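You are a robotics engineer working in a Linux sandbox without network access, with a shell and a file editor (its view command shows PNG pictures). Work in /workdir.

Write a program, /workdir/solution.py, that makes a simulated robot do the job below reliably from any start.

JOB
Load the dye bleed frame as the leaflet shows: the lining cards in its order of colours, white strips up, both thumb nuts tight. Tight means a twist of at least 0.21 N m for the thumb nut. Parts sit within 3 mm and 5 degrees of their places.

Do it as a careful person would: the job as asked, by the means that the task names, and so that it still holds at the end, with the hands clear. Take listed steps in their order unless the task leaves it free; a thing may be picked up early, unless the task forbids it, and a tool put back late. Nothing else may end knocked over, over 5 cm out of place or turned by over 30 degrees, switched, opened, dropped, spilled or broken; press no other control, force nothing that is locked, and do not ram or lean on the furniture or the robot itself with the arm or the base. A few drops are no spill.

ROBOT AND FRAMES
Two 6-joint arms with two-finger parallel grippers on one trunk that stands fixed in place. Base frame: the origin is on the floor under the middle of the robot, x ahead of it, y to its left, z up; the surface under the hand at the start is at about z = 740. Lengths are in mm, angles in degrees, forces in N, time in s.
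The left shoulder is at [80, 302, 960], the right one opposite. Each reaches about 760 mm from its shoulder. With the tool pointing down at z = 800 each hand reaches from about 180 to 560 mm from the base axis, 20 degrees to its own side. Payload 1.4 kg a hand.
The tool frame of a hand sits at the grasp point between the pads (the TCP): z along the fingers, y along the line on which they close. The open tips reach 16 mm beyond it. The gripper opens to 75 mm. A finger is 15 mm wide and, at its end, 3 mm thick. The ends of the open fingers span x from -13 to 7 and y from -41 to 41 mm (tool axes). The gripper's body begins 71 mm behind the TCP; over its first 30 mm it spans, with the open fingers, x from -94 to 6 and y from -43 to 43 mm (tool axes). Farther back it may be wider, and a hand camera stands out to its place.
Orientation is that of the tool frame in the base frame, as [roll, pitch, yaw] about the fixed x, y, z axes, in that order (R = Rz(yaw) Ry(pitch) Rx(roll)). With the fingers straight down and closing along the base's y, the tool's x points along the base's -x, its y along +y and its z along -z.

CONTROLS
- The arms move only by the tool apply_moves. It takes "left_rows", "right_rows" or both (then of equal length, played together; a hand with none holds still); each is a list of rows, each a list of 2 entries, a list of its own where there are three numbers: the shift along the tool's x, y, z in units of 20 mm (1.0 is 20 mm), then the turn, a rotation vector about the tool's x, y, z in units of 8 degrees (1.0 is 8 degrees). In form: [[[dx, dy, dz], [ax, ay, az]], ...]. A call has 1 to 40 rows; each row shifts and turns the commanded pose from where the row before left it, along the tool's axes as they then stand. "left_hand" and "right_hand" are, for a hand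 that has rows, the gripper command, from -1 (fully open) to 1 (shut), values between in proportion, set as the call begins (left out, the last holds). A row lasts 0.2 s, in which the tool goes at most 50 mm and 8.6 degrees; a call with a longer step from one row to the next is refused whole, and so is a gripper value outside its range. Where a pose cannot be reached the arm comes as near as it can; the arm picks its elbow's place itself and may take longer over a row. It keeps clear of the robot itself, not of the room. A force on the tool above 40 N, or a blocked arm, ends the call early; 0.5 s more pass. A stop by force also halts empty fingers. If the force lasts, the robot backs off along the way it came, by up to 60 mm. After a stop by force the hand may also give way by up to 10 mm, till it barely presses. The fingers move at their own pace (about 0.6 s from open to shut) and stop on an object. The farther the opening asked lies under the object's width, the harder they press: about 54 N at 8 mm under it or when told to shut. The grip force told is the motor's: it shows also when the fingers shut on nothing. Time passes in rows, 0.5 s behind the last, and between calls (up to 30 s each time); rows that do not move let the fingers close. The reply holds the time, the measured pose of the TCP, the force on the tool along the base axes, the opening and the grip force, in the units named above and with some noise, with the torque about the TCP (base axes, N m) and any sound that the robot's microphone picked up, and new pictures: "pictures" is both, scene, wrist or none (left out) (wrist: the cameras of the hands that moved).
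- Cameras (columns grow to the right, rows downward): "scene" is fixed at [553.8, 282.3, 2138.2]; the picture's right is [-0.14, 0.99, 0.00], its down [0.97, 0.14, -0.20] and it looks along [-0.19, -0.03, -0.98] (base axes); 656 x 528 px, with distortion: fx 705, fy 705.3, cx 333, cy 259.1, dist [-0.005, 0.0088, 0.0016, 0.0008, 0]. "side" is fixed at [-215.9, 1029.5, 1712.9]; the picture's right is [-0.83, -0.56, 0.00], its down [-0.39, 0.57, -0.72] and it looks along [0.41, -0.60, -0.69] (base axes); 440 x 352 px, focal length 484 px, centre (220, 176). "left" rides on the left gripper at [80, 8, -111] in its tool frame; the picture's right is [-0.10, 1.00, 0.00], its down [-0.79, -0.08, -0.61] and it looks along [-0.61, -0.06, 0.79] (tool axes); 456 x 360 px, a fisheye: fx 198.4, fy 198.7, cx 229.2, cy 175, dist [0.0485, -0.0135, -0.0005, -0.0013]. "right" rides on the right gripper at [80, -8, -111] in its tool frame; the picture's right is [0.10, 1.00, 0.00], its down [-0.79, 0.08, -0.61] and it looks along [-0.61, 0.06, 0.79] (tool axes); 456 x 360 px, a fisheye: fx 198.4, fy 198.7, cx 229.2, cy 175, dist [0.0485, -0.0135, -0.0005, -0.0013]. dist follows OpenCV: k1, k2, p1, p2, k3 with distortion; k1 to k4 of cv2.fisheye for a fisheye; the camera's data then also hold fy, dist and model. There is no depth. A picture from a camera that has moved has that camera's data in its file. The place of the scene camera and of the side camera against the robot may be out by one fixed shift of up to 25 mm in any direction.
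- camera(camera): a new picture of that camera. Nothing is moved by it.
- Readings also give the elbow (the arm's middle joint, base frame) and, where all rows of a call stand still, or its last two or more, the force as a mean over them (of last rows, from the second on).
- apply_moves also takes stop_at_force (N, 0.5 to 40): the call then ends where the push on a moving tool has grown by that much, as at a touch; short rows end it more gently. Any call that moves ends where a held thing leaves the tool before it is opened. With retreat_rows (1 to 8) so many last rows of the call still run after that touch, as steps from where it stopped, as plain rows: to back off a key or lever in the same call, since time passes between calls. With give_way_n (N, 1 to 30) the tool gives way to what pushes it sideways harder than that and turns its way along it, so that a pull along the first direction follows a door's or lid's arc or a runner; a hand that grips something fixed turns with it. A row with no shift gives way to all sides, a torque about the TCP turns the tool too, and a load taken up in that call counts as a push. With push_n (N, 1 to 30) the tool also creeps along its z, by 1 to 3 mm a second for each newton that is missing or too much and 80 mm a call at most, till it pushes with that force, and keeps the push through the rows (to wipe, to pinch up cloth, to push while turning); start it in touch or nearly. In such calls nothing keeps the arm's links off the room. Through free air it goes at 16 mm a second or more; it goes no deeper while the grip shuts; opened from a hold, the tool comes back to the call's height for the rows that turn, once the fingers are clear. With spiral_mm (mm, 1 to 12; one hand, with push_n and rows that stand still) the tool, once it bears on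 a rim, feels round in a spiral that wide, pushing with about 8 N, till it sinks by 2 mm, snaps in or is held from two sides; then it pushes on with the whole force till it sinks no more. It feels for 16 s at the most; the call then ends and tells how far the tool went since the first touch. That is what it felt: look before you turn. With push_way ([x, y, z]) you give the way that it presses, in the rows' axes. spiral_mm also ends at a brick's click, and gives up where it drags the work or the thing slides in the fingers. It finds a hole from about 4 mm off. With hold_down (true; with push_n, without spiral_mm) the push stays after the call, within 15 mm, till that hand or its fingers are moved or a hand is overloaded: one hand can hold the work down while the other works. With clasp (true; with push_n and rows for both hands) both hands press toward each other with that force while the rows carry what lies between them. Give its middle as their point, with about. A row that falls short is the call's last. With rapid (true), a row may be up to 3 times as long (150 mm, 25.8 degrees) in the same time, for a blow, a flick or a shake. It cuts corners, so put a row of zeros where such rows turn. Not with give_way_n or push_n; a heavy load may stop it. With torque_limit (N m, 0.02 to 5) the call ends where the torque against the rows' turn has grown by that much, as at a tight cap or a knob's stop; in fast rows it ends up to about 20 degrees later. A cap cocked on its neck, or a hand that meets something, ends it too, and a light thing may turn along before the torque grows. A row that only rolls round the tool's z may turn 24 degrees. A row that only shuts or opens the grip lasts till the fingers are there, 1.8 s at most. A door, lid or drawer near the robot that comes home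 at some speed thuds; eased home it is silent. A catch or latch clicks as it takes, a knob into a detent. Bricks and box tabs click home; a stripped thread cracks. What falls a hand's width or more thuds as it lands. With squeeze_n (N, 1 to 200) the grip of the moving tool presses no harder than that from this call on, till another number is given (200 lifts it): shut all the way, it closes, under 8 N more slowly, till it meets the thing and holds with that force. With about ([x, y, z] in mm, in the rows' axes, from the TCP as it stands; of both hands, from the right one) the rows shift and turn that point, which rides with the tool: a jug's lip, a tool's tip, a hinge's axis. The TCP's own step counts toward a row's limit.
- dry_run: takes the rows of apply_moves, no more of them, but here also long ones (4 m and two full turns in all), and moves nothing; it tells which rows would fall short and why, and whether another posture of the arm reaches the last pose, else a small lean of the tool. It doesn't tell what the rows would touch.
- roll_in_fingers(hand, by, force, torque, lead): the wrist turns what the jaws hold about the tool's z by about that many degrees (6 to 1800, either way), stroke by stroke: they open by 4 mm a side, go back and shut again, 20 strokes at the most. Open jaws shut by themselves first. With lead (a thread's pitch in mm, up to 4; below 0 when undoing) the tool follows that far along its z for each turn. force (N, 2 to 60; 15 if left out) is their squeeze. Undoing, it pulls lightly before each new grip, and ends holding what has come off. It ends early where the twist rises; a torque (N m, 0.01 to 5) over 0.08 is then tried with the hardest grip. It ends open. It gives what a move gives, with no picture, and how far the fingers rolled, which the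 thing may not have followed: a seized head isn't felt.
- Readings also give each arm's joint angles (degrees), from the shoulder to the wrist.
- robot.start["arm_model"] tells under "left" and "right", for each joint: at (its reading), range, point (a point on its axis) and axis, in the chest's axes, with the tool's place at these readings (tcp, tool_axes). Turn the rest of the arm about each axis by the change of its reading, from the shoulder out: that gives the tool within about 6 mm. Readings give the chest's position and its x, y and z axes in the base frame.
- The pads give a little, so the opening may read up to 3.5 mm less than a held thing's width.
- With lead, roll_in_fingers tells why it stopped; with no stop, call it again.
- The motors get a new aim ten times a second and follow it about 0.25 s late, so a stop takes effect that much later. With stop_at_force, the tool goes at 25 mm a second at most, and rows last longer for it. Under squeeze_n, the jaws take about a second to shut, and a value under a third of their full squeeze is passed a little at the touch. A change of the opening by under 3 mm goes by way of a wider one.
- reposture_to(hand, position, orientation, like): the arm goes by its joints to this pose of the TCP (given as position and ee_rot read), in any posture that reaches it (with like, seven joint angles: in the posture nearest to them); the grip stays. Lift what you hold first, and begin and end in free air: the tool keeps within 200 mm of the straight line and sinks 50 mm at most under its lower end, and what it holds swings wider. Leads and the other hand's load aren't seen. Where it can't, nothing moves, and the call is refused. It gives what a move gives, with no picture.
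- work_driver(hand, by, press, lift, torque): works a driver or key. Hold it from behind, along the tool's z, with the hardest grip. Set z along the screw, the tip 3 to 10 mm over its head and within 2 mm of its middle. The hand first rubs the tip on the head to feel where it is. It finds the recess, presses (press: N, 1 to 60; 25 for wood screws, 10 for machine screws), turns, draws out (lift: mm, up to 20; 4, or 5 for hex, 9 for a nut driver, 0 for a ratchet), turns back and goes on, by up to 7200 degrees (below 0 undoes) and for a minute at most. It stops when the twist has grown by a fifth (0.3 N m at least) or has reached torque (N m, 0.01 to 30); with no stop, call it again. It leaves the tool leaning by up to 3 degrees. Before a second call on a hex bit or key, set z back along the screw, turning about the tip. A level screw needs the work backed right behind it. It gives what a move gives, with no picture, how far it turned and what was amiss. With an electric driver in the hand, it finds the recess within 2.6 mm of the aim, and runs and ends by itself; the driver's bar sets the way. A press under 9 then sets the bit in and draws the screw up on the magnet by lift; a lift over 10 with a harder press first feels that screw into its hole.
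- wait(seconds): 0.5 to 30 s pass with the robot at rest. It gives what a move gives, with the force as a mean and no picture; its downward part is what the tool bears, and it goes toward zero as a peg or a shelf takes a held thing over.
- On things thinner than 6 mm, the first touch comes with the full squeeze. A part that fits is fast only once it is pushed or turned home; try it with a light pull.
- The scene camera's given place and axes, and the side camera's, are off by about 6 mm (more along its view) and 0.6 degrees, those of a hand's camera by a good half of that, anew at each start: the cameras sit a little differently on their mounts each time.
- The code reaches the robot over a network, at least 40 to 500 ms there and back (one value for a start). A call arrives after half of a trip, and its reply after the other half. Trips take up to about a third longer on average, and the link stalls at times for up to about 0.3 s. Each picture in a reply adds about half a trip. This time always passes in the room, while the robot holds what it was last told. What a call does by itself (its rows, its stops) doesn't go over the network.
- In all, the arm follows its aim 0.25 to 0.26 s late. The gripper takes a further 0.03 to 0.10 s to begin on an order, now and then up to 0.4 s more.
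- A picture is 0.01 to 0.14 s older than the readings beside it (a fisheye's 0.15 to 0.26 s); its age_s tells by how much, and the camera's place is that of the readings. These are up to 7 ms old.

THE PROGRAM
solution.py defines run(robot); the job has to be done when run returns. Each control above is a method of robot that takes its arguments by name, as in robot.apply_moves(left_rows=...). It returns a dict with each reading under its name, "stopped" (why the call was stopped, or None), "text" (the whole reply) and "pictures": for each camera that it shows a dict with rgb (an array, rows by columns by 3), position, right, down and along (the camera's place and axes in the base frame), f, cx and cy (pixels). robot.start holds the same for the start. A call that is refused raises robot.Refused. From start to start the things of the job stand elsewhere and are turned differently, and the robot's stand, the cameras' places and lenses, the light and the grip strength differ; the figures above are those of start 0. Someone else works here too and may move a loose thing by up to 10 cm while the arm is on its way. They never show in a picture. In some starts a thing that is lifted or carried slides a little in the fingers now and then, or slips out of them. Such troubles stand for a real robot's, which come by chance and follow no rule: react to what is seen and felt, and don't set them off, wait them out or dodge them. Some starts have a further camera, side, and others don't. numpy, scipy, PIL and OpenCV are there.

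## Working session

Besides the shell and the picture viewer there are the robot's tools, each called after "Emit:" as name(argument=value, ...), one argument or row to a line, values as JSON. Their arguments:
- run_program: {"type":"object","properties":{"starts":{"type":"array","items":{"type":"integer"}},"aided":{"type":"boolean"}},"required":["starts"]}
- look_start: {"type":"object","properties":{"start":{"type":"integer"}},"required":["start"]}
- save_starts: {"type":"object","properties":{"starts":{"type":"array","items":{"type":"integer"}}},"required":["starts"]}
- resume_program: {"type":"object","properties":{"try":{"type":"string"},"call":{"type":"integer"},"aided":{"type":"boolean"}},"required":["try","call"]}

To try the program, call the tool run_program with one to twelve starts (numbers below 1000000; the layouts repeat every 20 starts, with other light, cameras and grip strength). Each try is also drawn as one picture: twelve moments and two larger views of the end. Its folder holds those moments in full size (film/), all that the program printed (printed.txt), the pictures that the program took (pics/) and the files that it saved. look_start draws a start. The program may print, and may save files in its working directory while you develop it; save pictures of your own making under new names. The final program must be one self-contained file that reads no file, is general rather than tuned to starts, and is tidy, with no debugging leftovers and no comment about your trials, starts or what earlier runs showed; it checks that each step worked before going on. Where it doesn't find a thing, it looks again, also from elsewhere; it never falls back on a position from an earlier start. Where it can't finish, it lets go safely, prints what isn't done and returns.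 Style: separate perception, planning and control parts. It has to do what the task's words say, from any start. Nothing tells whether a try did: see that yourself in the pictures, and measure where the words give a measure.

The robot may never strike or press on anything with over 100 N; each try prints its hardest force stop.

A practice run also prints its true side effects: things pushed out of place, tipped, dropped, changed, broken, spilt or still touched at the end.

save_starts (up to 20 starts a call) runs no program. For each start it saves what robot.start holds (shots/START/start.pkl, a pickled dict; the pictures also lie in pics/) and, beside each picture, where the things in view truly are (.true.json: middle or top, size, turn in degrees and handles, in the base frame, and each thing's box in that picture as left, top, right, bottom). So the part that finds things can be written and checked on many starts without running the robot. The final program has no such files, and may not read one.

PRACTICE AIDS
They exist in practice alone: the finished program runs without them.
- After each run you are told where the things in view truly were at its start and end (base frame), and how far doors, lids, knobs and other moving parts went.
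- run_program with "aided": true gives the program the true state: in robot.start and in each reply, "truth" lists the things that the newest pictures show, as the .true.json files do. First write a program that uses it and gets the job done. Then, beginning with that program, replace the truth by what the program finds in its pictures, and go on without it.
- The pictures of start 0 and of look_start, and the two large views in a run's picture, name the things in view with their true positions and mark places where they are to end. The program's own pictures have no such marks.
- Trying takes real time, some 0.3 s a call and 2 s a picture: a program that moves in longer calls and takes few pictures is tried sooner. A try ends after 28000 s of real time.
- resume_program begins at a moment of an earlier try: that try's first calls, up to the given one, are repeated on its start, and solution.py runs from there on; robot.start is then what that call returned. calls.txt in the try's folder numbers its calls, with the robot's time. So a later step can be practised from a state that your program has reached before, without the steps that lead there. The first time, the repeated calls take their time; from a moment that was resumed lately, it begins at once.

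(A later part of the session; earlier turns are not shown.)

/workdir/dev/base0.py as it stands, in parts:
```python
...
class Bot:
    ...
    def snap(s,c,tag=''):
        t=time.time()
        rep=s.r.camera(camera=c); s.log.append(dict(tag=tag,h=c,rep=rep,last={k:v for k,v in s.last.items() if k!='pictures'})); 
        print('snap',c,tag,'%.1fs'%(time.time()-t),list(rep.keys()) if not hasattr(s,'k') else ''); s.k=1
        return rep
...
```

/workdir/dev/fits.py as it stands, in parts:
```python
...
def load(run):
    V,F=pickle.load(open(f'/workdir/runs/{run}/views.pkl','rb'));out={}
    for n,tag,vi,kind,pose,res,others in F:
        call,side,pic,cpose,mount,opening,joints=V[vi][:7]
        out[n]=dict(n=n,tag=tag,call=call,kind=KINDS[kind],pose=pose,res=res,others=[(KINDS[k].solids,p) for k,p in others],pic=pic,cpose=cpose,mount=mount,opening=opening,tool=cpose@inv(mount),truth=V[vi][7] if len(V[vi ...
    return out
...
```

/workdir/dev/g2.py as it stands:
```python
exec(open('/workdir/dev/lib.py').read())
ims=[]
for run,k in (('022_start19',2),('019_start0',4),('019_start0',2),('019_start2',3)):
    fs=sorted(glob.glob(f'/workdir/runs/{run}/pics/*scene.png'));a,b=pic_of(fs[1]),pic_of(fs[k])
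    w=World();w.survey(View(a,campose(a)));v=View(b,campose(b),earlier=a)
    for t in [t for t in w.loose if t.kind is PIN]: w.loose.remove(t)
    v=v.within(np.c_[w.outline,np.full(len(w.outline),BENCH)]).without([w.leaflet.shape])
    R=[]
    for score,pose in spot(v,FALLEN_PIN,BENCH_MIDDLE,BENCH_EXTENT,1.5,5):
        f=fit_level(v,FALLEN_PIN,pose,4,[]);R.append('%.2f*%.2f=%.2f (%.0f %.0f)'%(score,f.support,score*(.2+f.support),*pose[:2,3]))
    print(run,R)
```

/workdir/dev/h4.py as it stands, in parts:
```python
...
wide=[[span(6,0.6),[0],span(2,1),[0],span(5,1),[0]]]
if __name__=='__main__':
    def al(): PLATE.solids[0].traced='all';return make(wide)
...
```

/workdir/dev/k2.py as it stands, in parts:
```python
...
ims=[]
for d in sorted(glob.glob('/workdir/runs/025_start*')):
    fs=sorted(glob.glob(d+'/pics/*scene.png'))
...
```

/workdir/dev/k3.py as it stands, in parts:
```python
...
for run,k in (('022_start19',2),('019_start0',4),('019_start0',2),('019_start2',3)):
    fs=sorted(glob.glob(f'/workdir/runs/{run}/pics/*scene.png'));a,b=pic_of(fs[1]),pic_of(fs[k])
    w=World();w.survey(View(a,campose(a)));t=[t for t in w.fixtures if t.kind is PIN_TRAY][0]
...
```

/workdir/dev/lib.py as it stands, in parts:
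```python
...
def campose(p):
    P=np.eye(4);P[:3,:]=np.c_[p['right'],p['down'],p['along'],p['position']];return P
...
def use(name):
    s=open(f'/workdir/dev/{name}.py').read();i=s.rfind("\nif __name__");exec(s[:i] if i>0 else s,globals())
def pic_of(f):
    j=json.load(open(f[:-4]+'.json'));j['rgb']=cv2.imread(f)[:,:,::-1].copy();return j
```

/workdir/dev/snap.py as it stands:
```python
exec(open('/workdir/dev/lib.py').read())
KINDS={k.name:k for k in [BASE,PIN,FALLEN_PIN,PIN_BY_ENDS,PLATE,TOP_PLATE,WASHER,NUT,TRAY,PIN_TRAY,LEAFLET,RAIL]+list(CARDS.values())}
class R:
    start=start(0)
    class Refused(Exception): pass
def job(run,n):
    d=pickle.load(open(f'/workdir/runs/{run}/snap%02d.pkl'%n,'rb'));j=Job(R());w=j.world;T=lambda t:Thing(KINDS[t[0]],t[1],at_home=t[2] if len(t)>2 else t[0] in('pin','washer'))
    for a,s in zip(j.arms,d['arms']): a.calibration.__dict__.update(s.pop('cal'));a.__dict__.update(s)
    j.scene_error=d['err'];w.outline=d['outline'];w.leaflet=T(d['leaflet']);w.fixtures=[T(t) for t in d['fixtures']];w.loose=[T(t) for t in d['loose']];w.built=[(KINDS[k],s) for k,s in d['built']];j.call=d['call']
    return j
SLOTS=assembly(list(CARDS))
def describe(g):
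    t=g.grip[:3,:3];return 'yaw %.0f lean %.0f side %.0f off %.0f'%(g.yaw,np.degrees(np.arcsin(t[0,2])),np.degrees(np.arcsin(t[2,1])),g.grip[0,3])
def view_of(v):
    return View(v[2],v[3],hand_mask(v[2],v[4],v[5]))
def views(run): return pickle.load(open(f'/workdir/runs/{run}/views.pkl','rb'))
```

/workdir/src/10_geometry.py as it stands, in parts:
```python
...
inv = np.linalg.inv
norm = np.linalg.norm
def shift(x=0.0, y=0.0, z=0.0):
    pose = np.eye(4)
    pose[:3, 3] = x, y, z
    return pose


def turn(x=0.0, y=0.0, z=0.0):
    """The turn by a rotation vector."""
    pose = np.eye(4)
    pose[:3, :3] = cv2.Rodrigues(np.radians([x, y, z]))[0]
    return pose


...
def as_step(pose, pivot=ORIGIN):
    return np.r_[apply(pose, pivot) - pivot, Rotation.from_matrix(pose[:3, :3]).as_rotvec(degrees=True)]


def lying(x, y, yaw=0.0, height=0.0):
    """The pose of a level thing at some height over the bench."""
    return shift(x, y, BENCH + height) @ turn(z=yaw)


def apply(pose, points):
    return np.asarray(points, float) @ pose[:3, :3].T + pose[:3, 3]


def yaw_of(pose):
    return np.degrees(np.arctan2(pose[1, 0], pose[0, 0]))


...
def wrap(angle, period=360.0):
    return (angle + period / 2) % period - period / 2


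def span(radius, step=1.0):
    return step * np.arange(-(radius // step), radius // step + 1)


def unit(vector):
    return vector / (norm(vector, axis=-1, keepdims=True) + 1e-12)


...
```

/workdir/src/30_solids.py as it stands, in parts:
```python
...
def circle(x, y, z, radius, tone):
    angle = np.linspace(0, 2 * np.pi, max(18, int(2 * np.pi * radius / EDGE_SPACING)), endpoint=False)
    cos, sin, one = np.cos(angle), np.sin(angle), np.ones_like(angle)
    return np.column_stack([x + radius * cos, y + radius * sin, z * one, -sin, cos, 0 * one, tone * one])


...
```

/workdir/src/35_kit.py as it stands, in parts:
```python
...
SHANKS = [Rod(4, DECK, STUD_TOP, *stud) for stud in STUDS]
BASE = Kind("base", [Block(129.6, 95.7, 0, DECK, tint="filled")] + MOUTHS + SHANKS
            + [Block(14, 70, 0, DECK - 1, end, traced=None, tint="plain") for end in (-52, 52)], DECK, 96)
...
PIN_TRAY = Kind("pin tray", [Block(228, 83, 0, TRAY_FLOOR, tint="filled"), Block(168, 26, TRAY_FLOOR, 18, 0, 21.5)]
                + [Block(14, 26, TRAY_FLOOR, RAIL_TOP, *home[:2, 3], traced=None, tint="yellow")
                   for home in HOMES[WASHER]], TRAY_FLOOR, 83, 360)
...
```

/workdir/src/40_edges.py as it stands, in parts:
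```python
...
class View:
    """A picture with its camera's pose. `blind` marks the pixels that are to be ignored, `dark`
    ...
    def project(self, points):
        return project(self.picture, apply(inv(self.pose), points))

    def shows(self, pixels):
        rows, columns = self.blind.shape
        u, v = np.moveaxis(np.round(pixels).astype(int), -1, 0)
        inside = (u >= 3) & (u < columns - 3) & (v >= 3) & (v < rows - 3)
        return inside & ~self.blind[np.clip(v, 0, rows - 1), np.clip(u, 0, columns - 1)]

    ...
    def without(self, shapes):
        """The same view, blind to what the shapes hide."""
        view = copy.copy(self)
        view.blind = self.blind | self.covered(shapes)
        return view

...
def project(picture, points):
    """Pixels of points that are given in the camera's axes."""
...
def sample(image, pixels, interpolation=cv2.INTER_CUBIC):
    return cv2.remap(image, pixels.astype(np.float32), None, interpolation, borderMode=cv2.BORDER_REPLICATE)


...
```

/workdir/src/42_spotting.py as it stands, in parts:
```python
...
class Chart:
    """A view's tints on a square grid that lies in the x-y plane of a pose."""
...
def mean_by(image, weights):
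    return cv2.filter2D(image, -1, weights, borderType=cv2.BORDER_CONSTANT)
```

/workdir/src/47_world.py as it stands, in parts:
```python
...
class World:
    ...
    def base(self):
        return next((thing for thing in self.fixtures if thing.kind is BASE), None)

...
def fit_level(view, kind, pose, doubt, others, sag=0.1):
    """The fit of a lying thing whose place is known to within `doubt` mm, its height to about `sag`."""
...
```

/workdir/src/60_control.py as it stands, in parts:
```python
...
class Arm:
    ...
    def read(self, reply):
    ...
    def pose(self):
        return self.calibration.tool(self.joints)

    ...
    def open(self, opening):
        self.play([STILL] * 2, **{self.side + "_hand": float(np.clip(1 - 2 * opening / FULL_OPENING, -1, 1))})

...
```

View /workdir/tmp/a.png

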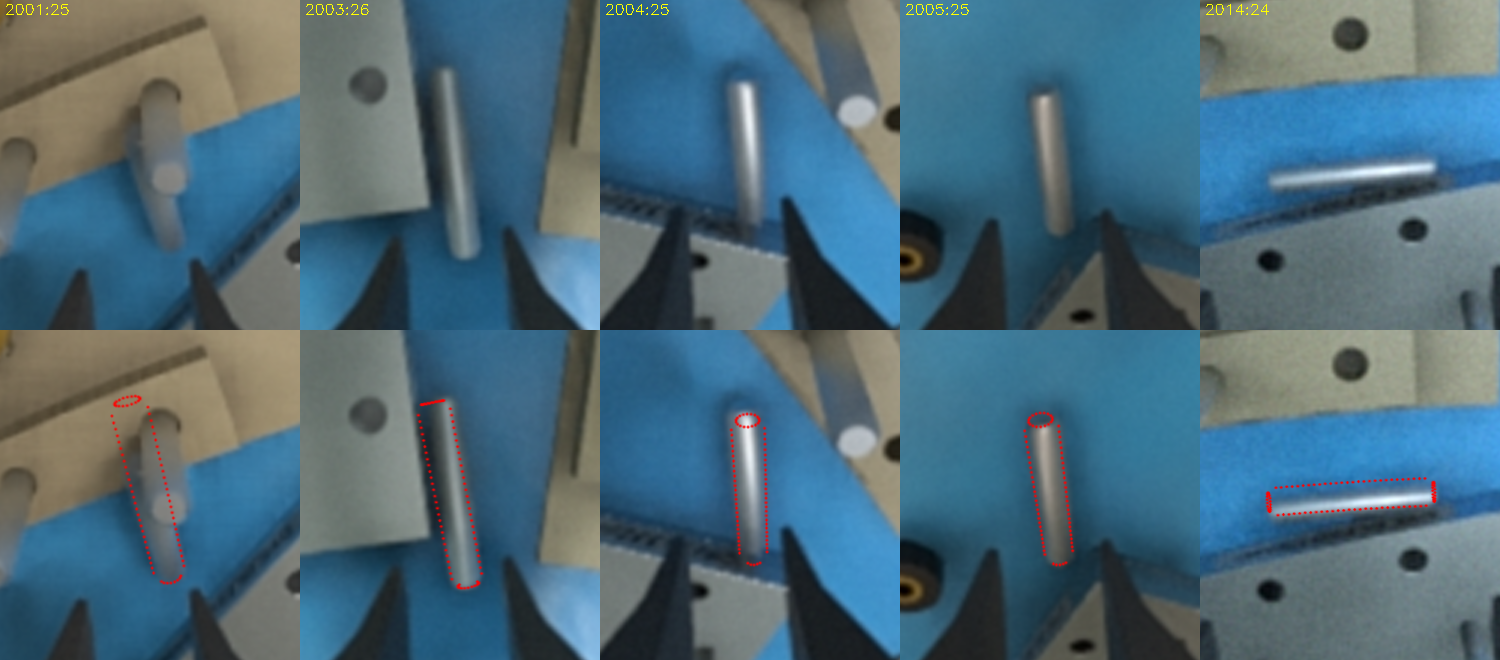

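```bash
cd /workdir && ls runs/025_start2003/pics | head -12; python3 dev/g2.py; cat > dev/k5.py <<'E'
exec(open('/workdir/dev/snap.py').read())
V,F=views('025_start2003')
T=V[30][7];T=T['things'] if isinstance(T,dict) else T
for t in T: print(t)
E
python3 dev/k5.py | cut -c1-260
```

```text
000_left.json
000_left.png
000_right.json
000_right.png
000_scene.json
000_scene.png
000_side.json
000_side.png
006_scene.json
006_scene.png
009_left.json
009_left.png
022_start19 ['0.55*0.64=0.46 (448 260)', '0.42*0.45=0.27 (428 286)', '0.30*0.51=0.21 (554 252)', '0.26*0.55=0.19 (430 234)', '0.18*0.37=0.10 (434 316)']
019_start0 ['0.70*0.79=0.69 (556 460)', '0.52*0.53=0.38 (330 128)', '0.49*0.58=0.38 (334 172)', '0.49*0.57=0.37 (336 218)', '0.37*0.46=0.24 (330 96)']
019_start0 ['0.70*0.77=0.68 (556 460)', '0.50*0.51=0.36 (336 219)', '0.45*0.67=0.40 (335 183)', '0.34*0.59=0.27 (468 280)', '0.29*0.48=0.19 (340 250)']
019_start2 ['0.64*0.79=0.63 (335 63)', '0.53*0.51=0.38 (340 177)', '0.48*0.53=0.35 (332 274)', '0.43*0.40=0.26 (330 243)', '0.42*0.32=0.22 (320 303)']
{'name': 'frame base', 'centre': [516.0, 321.0, 783.0], 'size': [130.0, 96.0, 86.0], 'yaw': 104.0, 'tilt': 0, 'foot_top_z': [740.0, 826.0]}
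{'name': 'red lining card', 'centre': [477.0, -133.0, 753.0], 'size': [75.0, 57.0, 3.0], 'yaw': -93.0, 'tilt': 0, 'foot_top_z': [752.0, 755.0]}
{'name': 'acrylic plate', 'centre': [367.0, 543.0, 755.0], 'size': [76.0, 58.0, 6.0], 'yaw': -103.0, 'tilt': 0, 'foot_top_z': [752.0, 758.0]}
{'name': 'green lining card', 'centre': [384.0, -17.0, 753.0], 'size': [75.0, 57.0, 3.0], 'yaw': -93.0, 'tilt': 0, 'foot_top_z': [752.0, 755.0]}
{'name': 'acrylic plate', 'centre': [392.0, 650.0, 755.0], 'size': [76.0, 58.0, 6.0], 'yaw': -103.0, 'tilt': 0, 'foot_top_z': [752.0, 758.0]}
{'name': 'yellow lining card', 'centre': [484.0, -23.0, 753.0], 'size': [75.0, 57.0, 3.0], 'yaw': -93.0, 'tilt': 0, 'foot_top_z': [752.0, 755.0]}
{'name': 'acrylic plate', 'centre': [465.0, 520.0, 755.0], 'size': [76.0, 58.0, 6.0], 'yaw': -103.0, 'tilt': 0, 'foot_top_z': [752.0, 758.0]}
{'name': 'acrylic plate', 'centre': [562.0, 498.0, 755.0], 'size': [76.0, 58.0, 6.0], 'yaw': -103.0, 'tilt': 0, 'foot_top_z': [752.0, 758.0]}
{'name': 'purple lining card', 'centre': [377.0, -127.0, 753.0], 'size': [75.0, 57.0, 3.0], 'yaw': -93.0, 'tilt': 0, 'foot_top_z': [752.0, 755.0]}
{'name': 'guide pin', 'centre': [400.0, 331.0, 774.0], 'size': [10.0, 10.0, 60.0], 'yaw': -87.0, 'tilt': 1, 'foot_top_z': [744.0, 804.0]}
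{'name': 'guide pin', 'centre': [481.0, 337.0, 792.0], 'size': [10.0, 10.0, 60.0], 'yaw': -61.0, 'tilt': 1, 'foot_top_z': [762.0, 822.0]}
{'name': 'guide pin', 'centre': [401.0, 243.0, 774.0], 'size': [10.0, 10.0, 60.0], 'yaw': -89.0, 'tilt': 0, 'foot_top_z': [744.0, 804.0]}
{'name': 'acrylic plate', 'centre': [490.0, 627.0, 755.0], 'size': [76.0, 58.0, 6.0], 'yaw': -103.0, 'tilt': 0, 'foot_top_z': [752.0, 758.0]}
{'name': 'guide pin', 'centre': [402.0, 199.0, 774.0], 'size': [10.0, 10.0, 60.0], 'yaw': -89.0, 'tilt': 0, 'foot_top_z': [744.0, 804.0]}
{'name': 'brass washer', 'centre': [354.0, 294.0, 753.0], 'size': [24.0, 23.0, 3.0], 'yaw': -89.0, 'tilt': 0, 'foot_top_z': [752.0, 755.0]}
{'name': 'brass washer', 'centre': [355.0, 234.0, 753.0], 'size': [24.0, 23.0, 3.0], 'yaw': -89.0, 'tilt': 0, 'foot_top_z': [752.0, 755.0]}
```

```bash
cd /workdir && cat > dev/k6.py <<'E'
exec(open('/workdir/dev/snap.py').read())
ims=[]
for d in sorted(glob.glob('/workdir/runs/025_start*')):
    fs=sorted(glob.glob(d+'/pics/*scene.png'))
    a,b=pic_of(fs[1]),pic_of(fs[2]) 
    j=job(d.split('/')[-1],0);w=j.world;t=[t for t in w.fixtures if t.kind is PIN_TRAY][0]
    v=View(b,campose(b)@j.scene_error,earlier=a);c=v.project((t.pose[:3,3]+w.base.pose[:3,3])/2)
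    now,then=(np.log(cv2.GaussianBlur(p["rgb"].astype(np.float32),(0,0),0.6)+20) for p in (b,a))
    D=now-then-np.median(now-then,axis=(0,1))
    im=np.clip(128+D[:,:,::-1]*200,0,255).astype(np.uint8)
    im=cv2.getRectSubPix(im,(130,110),(float(c[0]),float(c[1])));im=cv2.resize(im,None,fx=3,fy=3,interpolation=cv2.INTER_CUBIC)
    cv2.putText(im,d[-4:],(4,14),0,.5,(0,255,255),1);ims.append(im)
cv2.imwrite('/workdir/tmp/a.png',np.vstack([np.hstack(ims[i:i+4]) for i in range(0,12,4)]))
E
python3 dev/k6.py | tail -2
```

```text
(no output)
```

View /workdir/tmp/a.png

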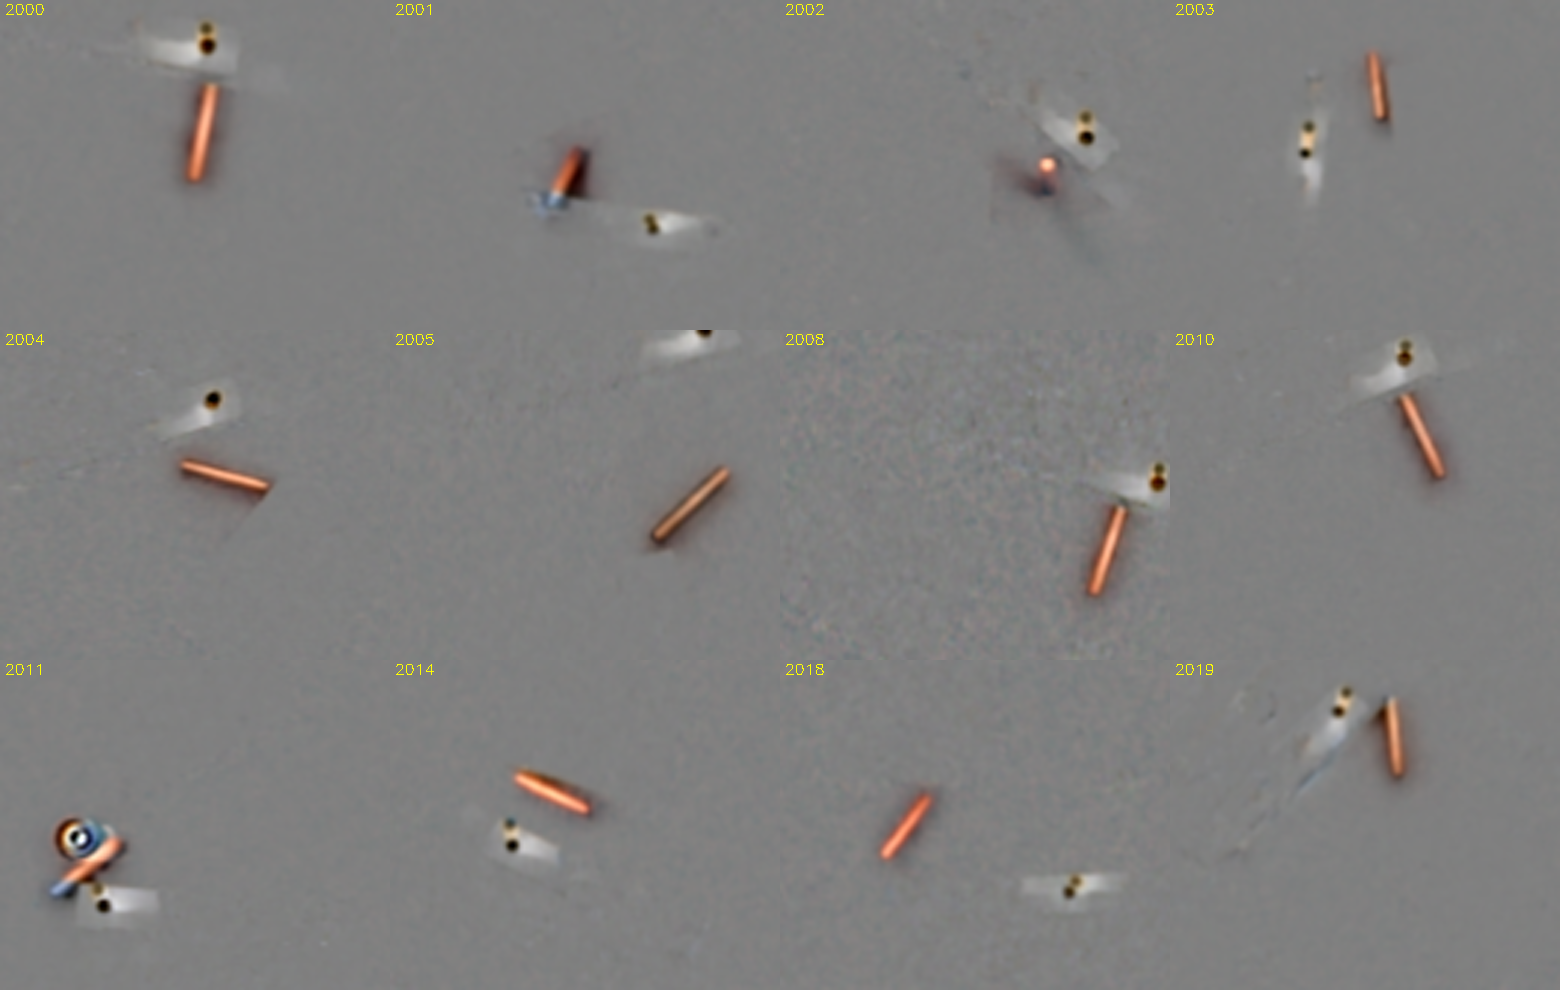

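```bash
cd /workdir && cat > dev/k7.py <<'E'
# dataset of hand views with lying pins
exec(open('/workdir/dev/snap.py').read())
D=[]
for d in sorted(glob.glob('/workdir/runs/025_start*')):
    run=d.split('/')[-1];V,F=views(run);j=job(run,0);w=j.world;seen={}
    T0=None
    for vi,v in enumerate(V):
        T=v[7] or [];T=T['things'] if isinstance(T,dict) else T
        if v[0]<j.call: continue
        b=[t for t in T if t['name']=='frame base']
        if not b: continue
        b=b[0]
        pins=[t for t in T if 'pin' in t['name'] and 60<t['tilt']<120 and t['foot_top_z'][0]<762]
        if not pins: continue
        yaw=yaw_of(w.base.pose)+wrap(b['yaw']-yaw_of(w.base.pose),180);B=lying(*b['centre'][:2],yaw)
        if T0 is None: T0=w.base.pose@inv(B)
        view=view_of(v)
        for t in pins:
            P=shift(*t['centre'])@turn(z=t['yaw']+90)@shift(z=-5)
            if norm(view.pose[:3,3]-P[:3,3])>270 or v[5]<20: continue
            if view.shows(view.project(apply(T0@P,[[x,0,5] for x in span(30,5)]))).mean()<0.6: continue
            key=tuple(np.round(t['centre']));
            if seen.get(key,0)>=5: continue
            deck=T0@B
            f=fit_level(view,BASE,deck,8,[],2.0);ok=f.support>0.7 and norm((P-B)[:2,3])<150
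            seen[key]=seen.get(key,0)+1
            D.append(dict(run=run,vi=vi,v=v[:7],pose=(f.pose@inv(B) if ok else T0)@P,anchored=ok,tilt=t['tilt'],deck=f.pose if ok else deck,tray=[x.pose for x in w.fixtures if x.kind is PIN_TRAY][0]))
    print(run,len(D),flush=True)
pickle.dump(D,open('/workdir/tmp/pins.pkl','wb'))
E
python3 dev/k7.py
```

```text
025_start2000 8
025_start2001 18
025_start2002 18
025_start2003 29
025_start2004 38
025_start2005 52
025_start2008 69
025_start2010 80
025_start2011 91
025_start2014 104
025_start2018 116
025_start2019 129
```

```bash
cd /workdir && cat > dev/k8.py <<'E'
exec(open('/workdir/dev/snap.py').read())
D=pickle.load(open('/workdir/tmp/pins.pkl','rb'))
def colours(view):
    red, green, blue = np.moveaxis(np.log(view.rgb.astype(np.float32) + 8), -1, 0)
    return np.dstack([red - green, blue - green, LW * green])
LW=0.6;FL=7;SQ=0.2;END=0.5
def fit_ridge(view, pose, doubt):
    colour=colours(view);best=(-9,None)
    along = np.abs(span(38))[:, None]
    body, beyond = ((area / area.sum()).astype(np.float32) for area in (along < 29, along > 32))
    for yaw in span(12, 1.5):
        chart = Chart(view, pose @ turn(z=yaw) @ shift(z=5), (doubt + 40, doubt + 10), 1)
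        c = sample(colour, chart.pixels, cv2.INTER_LINEAR)
        crest, flank = cv2.blur(c, (5, 3)), cv2.blur(c, (3, 3))
        ridge = np.minimum(*(norm(crest - np.roll(flank, way, axis=1), axis=2) for way in (FL, -FL)))
        ridge *= np.exp(-(norm(crest[..., :2], axis=2) / 0.45) ** 2)
        seen = chart.seen.astype(np.float32)
        ridge = ridge / (ridge + SQ) * seen
        score = mean_by(ridge, body) / mean_by(seen, body).clip(0.7) - END * mean_by(ridge, beyond)
        score = score[40:-40, 10:-10]
        at = np.unravel_index(score.argmax(), score.shape)
        if score[at] > best[0]:
            best = score[at], pose @ turn(z=yaw) @ shift(at[0] - doubt, at[1] - doubt)
    return best
if __name__=='__main__':
    rng=np.random.default_rng(0);R=[];ims=[]
    for i,d in enumerate(D):
        if d['tilt']<80: continue
        view=view_of(d['v']);P=d['pose'];view=view.without([(SHANKS,d['deck'])])
        s,q=fit_ridge(view,P@shift(*rng.uniform(-6,6,2))@turn(z=rng.uniform(-6,6)),12)
        e=as_step(inv(P)@q)
        s0,_=fit_ridge(view,P@shift(0,32*rng.choice([-1,1])),12)
        R.append([i,d['anchored'],s,e[0],e[1],e[5],s0])
    R=np.array(R);A=R[R[:,1]>0]
    print(len(R),len(A),'score pct',np.percentile(R[:,2],[0,5,25,50,100]),'false',np.percentile(R[:,6],[50,75,90,95,100]))
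    print('err',np.percentile(np.abs(A[:,3:6]),[50,75,90,100],axis=0).T)
    for r in R:
        if r[2]<0.35 or (r[1] and (abs(r[3])>5 or abs(r[4])>3 or abs(r[5])>3.5)) or r[6]>0.35: print(D[int(r[0])]['run'][-4:],r)
E
python3 dev/k8.py
```

```text
116 92 score pct [0.31 0.55 0.65 0.69 0.75] false [0.2  0.31 0.39 0.43 0.48]
err [[ 1.49  3.89  6.55 13.34]
 [ 0.69  1.08  1.46  5.95]
 [ 1.1   2.62  4.4   6.34]]
2000 [ 1.    1.    0.74  5.89 -1.    1.28  0.06]
2000 [ 2.    1.    0.71  8.75  0.44 -0.78  0.13]
2000 [ 3.    1.    0.36  2.37 -5.33 -4.1   0.21]
2000 [ 4.    1.    0.35  4.7  -5.95 -1.64  0.2 ]
2000 [ 5.    1.    0.31 -1.63  1.17  6.34  0.17]
2000 [ 6.    1.    0.37  3.15 -5.33 -2.73  0.2 ]
2000 [ 7.    1.    0.34  1.54  3.88 -1.73  0.26]
2003 [18.    1.    0.7   0.2  -0.17 -0.74  0.42]
2003 [21.    1.    0.69  0.29  0.78 -2.14  0.45]
2003 [26.    1.    0.72  5.39 -0.47 -0.23  0.14]
2004 [32.    1.    0.67  5.16  0.35  2.52  0.35]
2005 [43.    1.    0.75  1.84  1.65  2.6   0.42]
2005 [44.    1.    0.68  0.72 -0.49  3.66  0.31]
2005 [45.    1.    0.69 -0.33  0.08  1.4   0.42]
2005 [46.    1.    0.63  3.43 -0.38  4.49  0.33]
2005 [47.    1.    0.67  1.1  -0.35  3.72  0.18]
2005 [49.    1.    0.62  6.97 -0.09  4.43  0.29]
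2005 [50.    1.    0.69 -0.35  0.11  1.18  0.43]
2008 [52.    0.    0.75  5.92  3.97 -0.54  0.45]
2008 [58.    1.    0.68  0.59 -0.16  4.13  0.3 ]
2008 [60.    1.    0.62  7.88  0.3   4.    0.33]
2008 [61.    1.    0.58 13.34  0.12  4.47  0.27]
2008 [63.    0.    0.61  7.79  4.51  3.74  0.44]
2008 [64.    1.    0.58 -6.62  1.1  -5.69  0.2 ]
2008 [65.    1.    0.59 -8.37  1.07 -5.14  0.24]
2008 [66.    1.    0.56 -5.09  1.2  -4.76  0.19]
2008 [67.    1.    0.58 -7.76  0.8  -5.43  0.24]
2008 [68.    1.    0.57 -5.65  1.15 -6.27  0.21]
2010 [70.    1.    0.74  5.14 -0.46 -0.75  0.06]
2010 [71.    1.    0.71  7.1   0.42 -1.52  0.11]
2010 [74.    0.    0.72  6.42 -2.39 -0.04  0.43]
2010 [75.    1.    0.69  1.05 -0.2   1.03  0.36]
2011 [80.    1.    0.69  1.32  0.87  4.96  0.29]
2011 [81.    1.    0.62  3.95 -0.42  3.91  0.36]
2011 [86.    1.    0.63  0.47 -0.65  0.38  0.36]
2011 [87.    1.    0.68 -4.98  0.99  1.67  0.43]
2011 [88.    1.    0.66 -7.45  1.37  2.78  0.43]
2014 [95.    1.    0.69 -3.77 -0.14  0.26  0.48]
2019 [118.     1.     0.64   6.63   0.31   0.93   0.23]
2019 [125.     1.     0.72   0.39  -1.07   0.87   0.39]
2019 [126.     1.     0.69   0.93   0.02   0.61   0.39]
2019 [128.     1.     0.63   3.1   -1.61  -3.11   0.37]
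```

```bash
cd /workdir && cat > dev/k9.py <<'E'
exec(open('/workdir/dev/snap.py').read());use('k8')
ims=[]
for i in map(int,sys.argv[1:]):
    d=D[i];view=view_of(d['v']);P=d['pose'];s,q=fit_ridge(view.without([(SHANKS,d['deck'])]),P,12)
    im=cv2.resize(view.rgb[:,:,::-1],None,fx=3,fy=3,interpolation=cv2.INTER_CUBIC)
    for pose,col in((P,(0,255,0)),(q,(0,0,255))):
        for u,v in view.project(apply(pose,[[x,0,5] for x in span(30,10)])): cv2.circle(im,(int(u*3+1.5),int(v*3+1.5)),2,col,-1)
    cc=view.project(apply(P,[0,0,5]))*3;im=cv2.getRectSubPix(im,(300,300),(float(cc[0]),float(cc[1])));cv2.putText(im,'%d %.2f'%(i,s),(4,14),0,.5,(0,255,255),1);ims.append(im)
cv2.imwrite('/workdir/tmp/a.png',np.vstack([np.hstack(ims[i:i+5]) for i in range(0,len(ims),5)]))
E
python3 dev/k9.py 2 3 5 7 49 61 65 71 88 118 8 9 10 11 12
```

```text
(no output)
```

View /workdir/tmp/a.png

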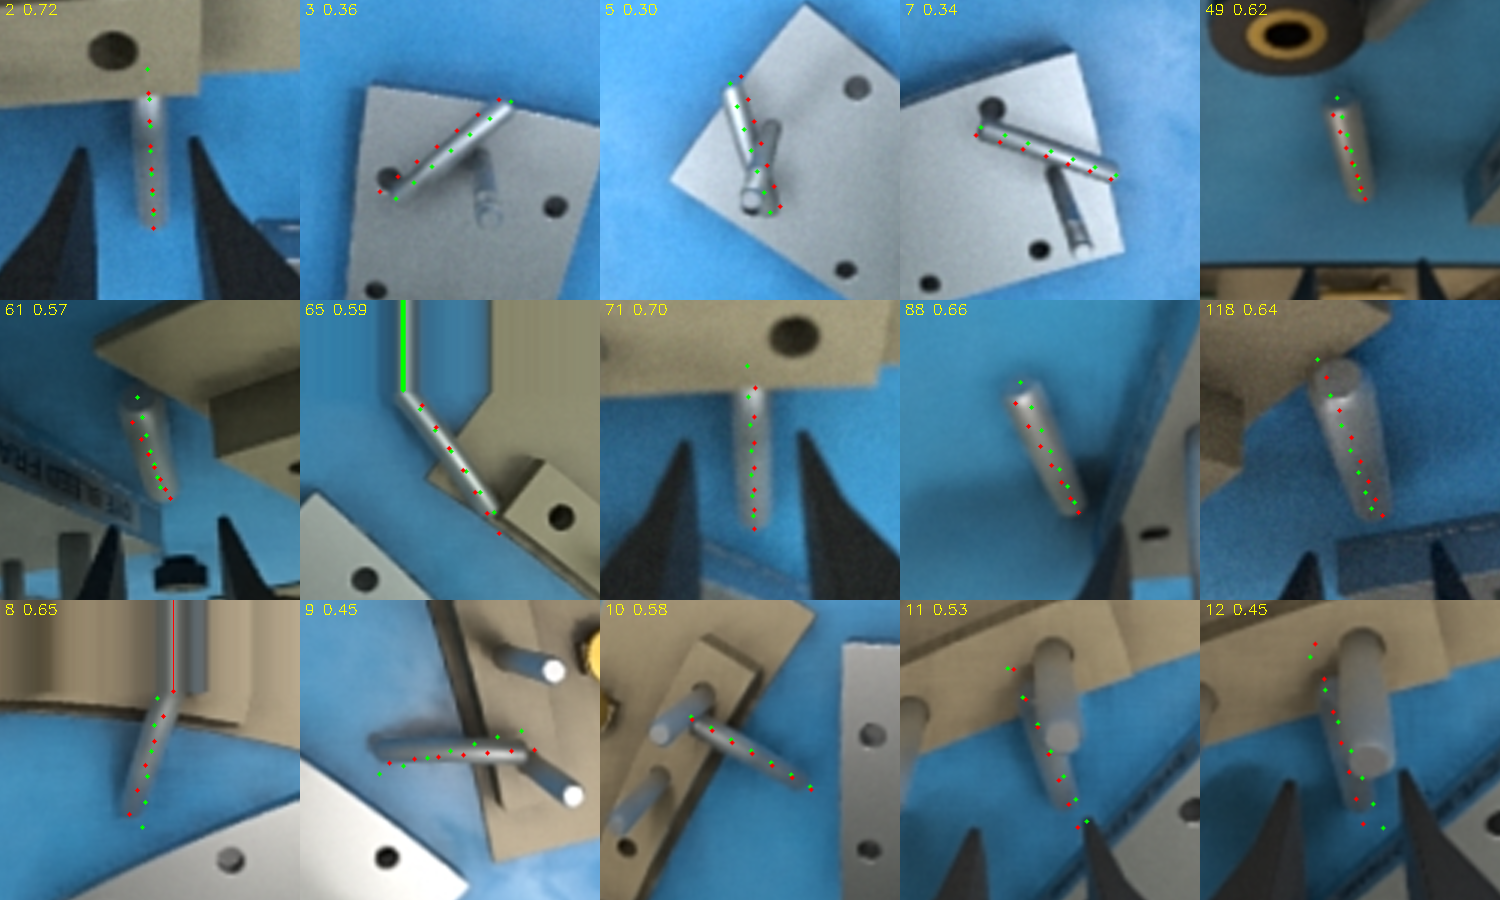

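```bash
cd /workdir && cat > dev/k10.py <<'E'
exec(open('/workdir/dev/snap.py').read())
D=pickle.load(open('/workdir/tmp/pins.pkl','rb'))
def colours(view):
    red, green, blue = np.moveaxis(np.log(view.rgb.astype(np.float32) + 8), -1, 0)
    return np.dstack([red - green, blue - green, green])
def fit_ridge(view, pose, doubt,LW,FLS,SQ,END,CW):
    colour=colours(view);best=(-9,None)
    along = np.abs(span(38))[:, None]
    body, beyond = ((area / area.sum()).astype(np.float32) for area in (along < 29, along > 32))
    for yaw in span(12, 1.5):
        chart = Chart(view, pose @ turn(z=yaw) @ shift(z=5), (doubt + 40, doubt + 10), 1)
        c = sample(colour, chart.pixels, cv2.INTER_LINEAR)
        crest, flank = cv2.blur(c, (CW, 3)), cv2.blur(c, (1, 3))
        def rise(way):
            d=crest-np.roll(flank,way,axis=1);return np.hypot(norm(d[...,:2],axis=2),LW*d[...,2].clip(0))
        ridge = np.mean([np.minimum(rise(f),rise(-f)) for f in FLS],axis=0)
        ridge *= np.exp(-(norm(crest[..., :2], axis=2) / 0.45) ** 2)
        seen = chart.seen.astype(np.float32)
        ridge = ridge / (ridge + SQ) * seen
        score = mean_by(ridge, body) / mean_by(seen, body).clip(0.6) - END * mean_by(ridge, beyond)
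        score = score[40:-40, 10:-10]
        at = np.unravel_index(score.argmax(), score.shape)
        if score[at] > best[0]:
            best = score[at], pose @ turn(z=yaw) @ shift(at[0] - doubt, at[1] - doubt)
    return best
if __name__=='__main__':
  VS=[view_of(d['v']).without([(BASE.solids[5:7] if d['pose'][2,3]>750 else BASE.solids,d['deck'])]) for d in D]
  for par in [(0.6,(7,),0.2,0.5,5),(0.6,(5,7),0.2,0.5,3),(0.6,(4,5,6,7),0.2,0.5,3),(0.4,(5,7),0.15,0.5,3),(0.6,(5,7),0.2,0.5,5),(0.6,(5,8),0.12,0.5,5)]:
    rng=np.random.default_rng(0);R=[]
    for i,d in enumerate(D):
        if d['tilt']<80: continue
        view=VS[i];P=d['pose']
        s,q=fit_ridge(view,P@shift(*rng.uniform(-6,6,2))@turn(z=rng.uniform(-6,6)),12,*par)
        e=as_step(inv(P)@q)
        s0,_=fit_ridge(view,P@shift(0,32*rng.choice([-1,1])),12,*par)
        cos=abs(unit(view.pose[:3,3]-P[:3,3])@P[:3,0])
        R.append([i,d['anchored'],s,e[0],e[1],e[5],s0,P[2,3]>750,cos])
    R=np.array(R);K=R[R[:,7]>0];R=R[R[:,7]==0];A=R[(R[:,1]>0)&(R[:,8]<0.55)]
    print(par,len(A),'score',np.percentile(R[:,2],[0,5,25,50]),'false',np.percentile(R[:,6],[50,90,95,100]),'err',np.percentile(np.abs(A[:,3:6]),[50,90],axis=0).T.ravel())
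    print('    deck',K[:,2],K[:,4],K[:,6])
E
python3 dev/k10.py
```

```text
(0.6, (7,), 0.2, 0.5, 5) 57 score [0.41 0.63 0.68 0.71] false [0.08 0.33 0.36 0.45] err [0.89 1.82 0.6  1.28 0.87 2.61]
    deck [0.33 0.2  0.22 0.33 0.19 0.69] [ 1.42 -2.89 -1.95  1.07 -3.04  4.28] [0.1  0.2  0.06 0.2  0.16 0.31]
(0.6, (5, 7), 0.2, 0.5, 3) 57 score [0.34 0.57 0.66 0.69] false [0.07 0.31 0.34 0.42] err [0.76 1.82 0.6  1.3  0.86 2.15]
    deck [0.45 0.26 0.34 0.45 0.25 0.65] [ 0.32  1.25 -0.95  1.06  1.73  4.  ] [0.1  0.17 0.06 0.17 0.14 0.3 ]
(0.6, (4, 5, 6, 7), 0.2, 0.5, 3) 57 score [0.33 0.54 0.64 0.66] false [0.07 0.29 0.34 0.42] err [0.8  1.82 0.6  1.28 0.86 2.15]
    deck [0.46 0.32 0.37 0.46 0.3  0.62] [ 0.32  0.12 -0.97  1.07 -0.01  5.  ] [0.1  0.16 0.06 0.16 0.13 0.29]
(0.4, (5, 7), 0.15, 0.5, 3) 57 score [0.4  0.6  0.68 0.72] false [0.09 0.35 0.4  0.47] err [0.8  1.97 0.63 1.3  0.84 2.61]
    deck [0.42 0.26 0.33 0.42 0.26 0.67] [ 0.32 -2.89 -0.95  1.07 -3.09  5.08] [0.12 0.19 0.07 0.19 0.16 0.34]
(0.6, (5, 7), 0.2, 0.5, 5) 57 score [0.35 0.56 0.64 0.67] false [0.07 0.32 0.35 0.42] err [0.89 1.82 0.63 1.3  0.84 2.61]
    deck [0.4  0.21 0.27 0.4  0.21 0.63] [ 0.32  1.25 -0.95  1.06 -0.01  4.  ] [0.1  0.17 0.06 0.18 0.14 0.3 ]
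(0.6, (5, 8), 0.12, 0.5, 5) 57 score [0.49 0.64 0.73 0.76] false [0.11 0.42 0.46 0.56] err [0.91 1.76 0.64 1.3  0.89 2.87]
    deck [0.51 0.3  0.36 0.51 0.3  0.77] [ 0.46  0.01 -0.95  1.06 -0.01  4.  ] [0.14 0.26 0.09 0.24 0.2  0.38]
```

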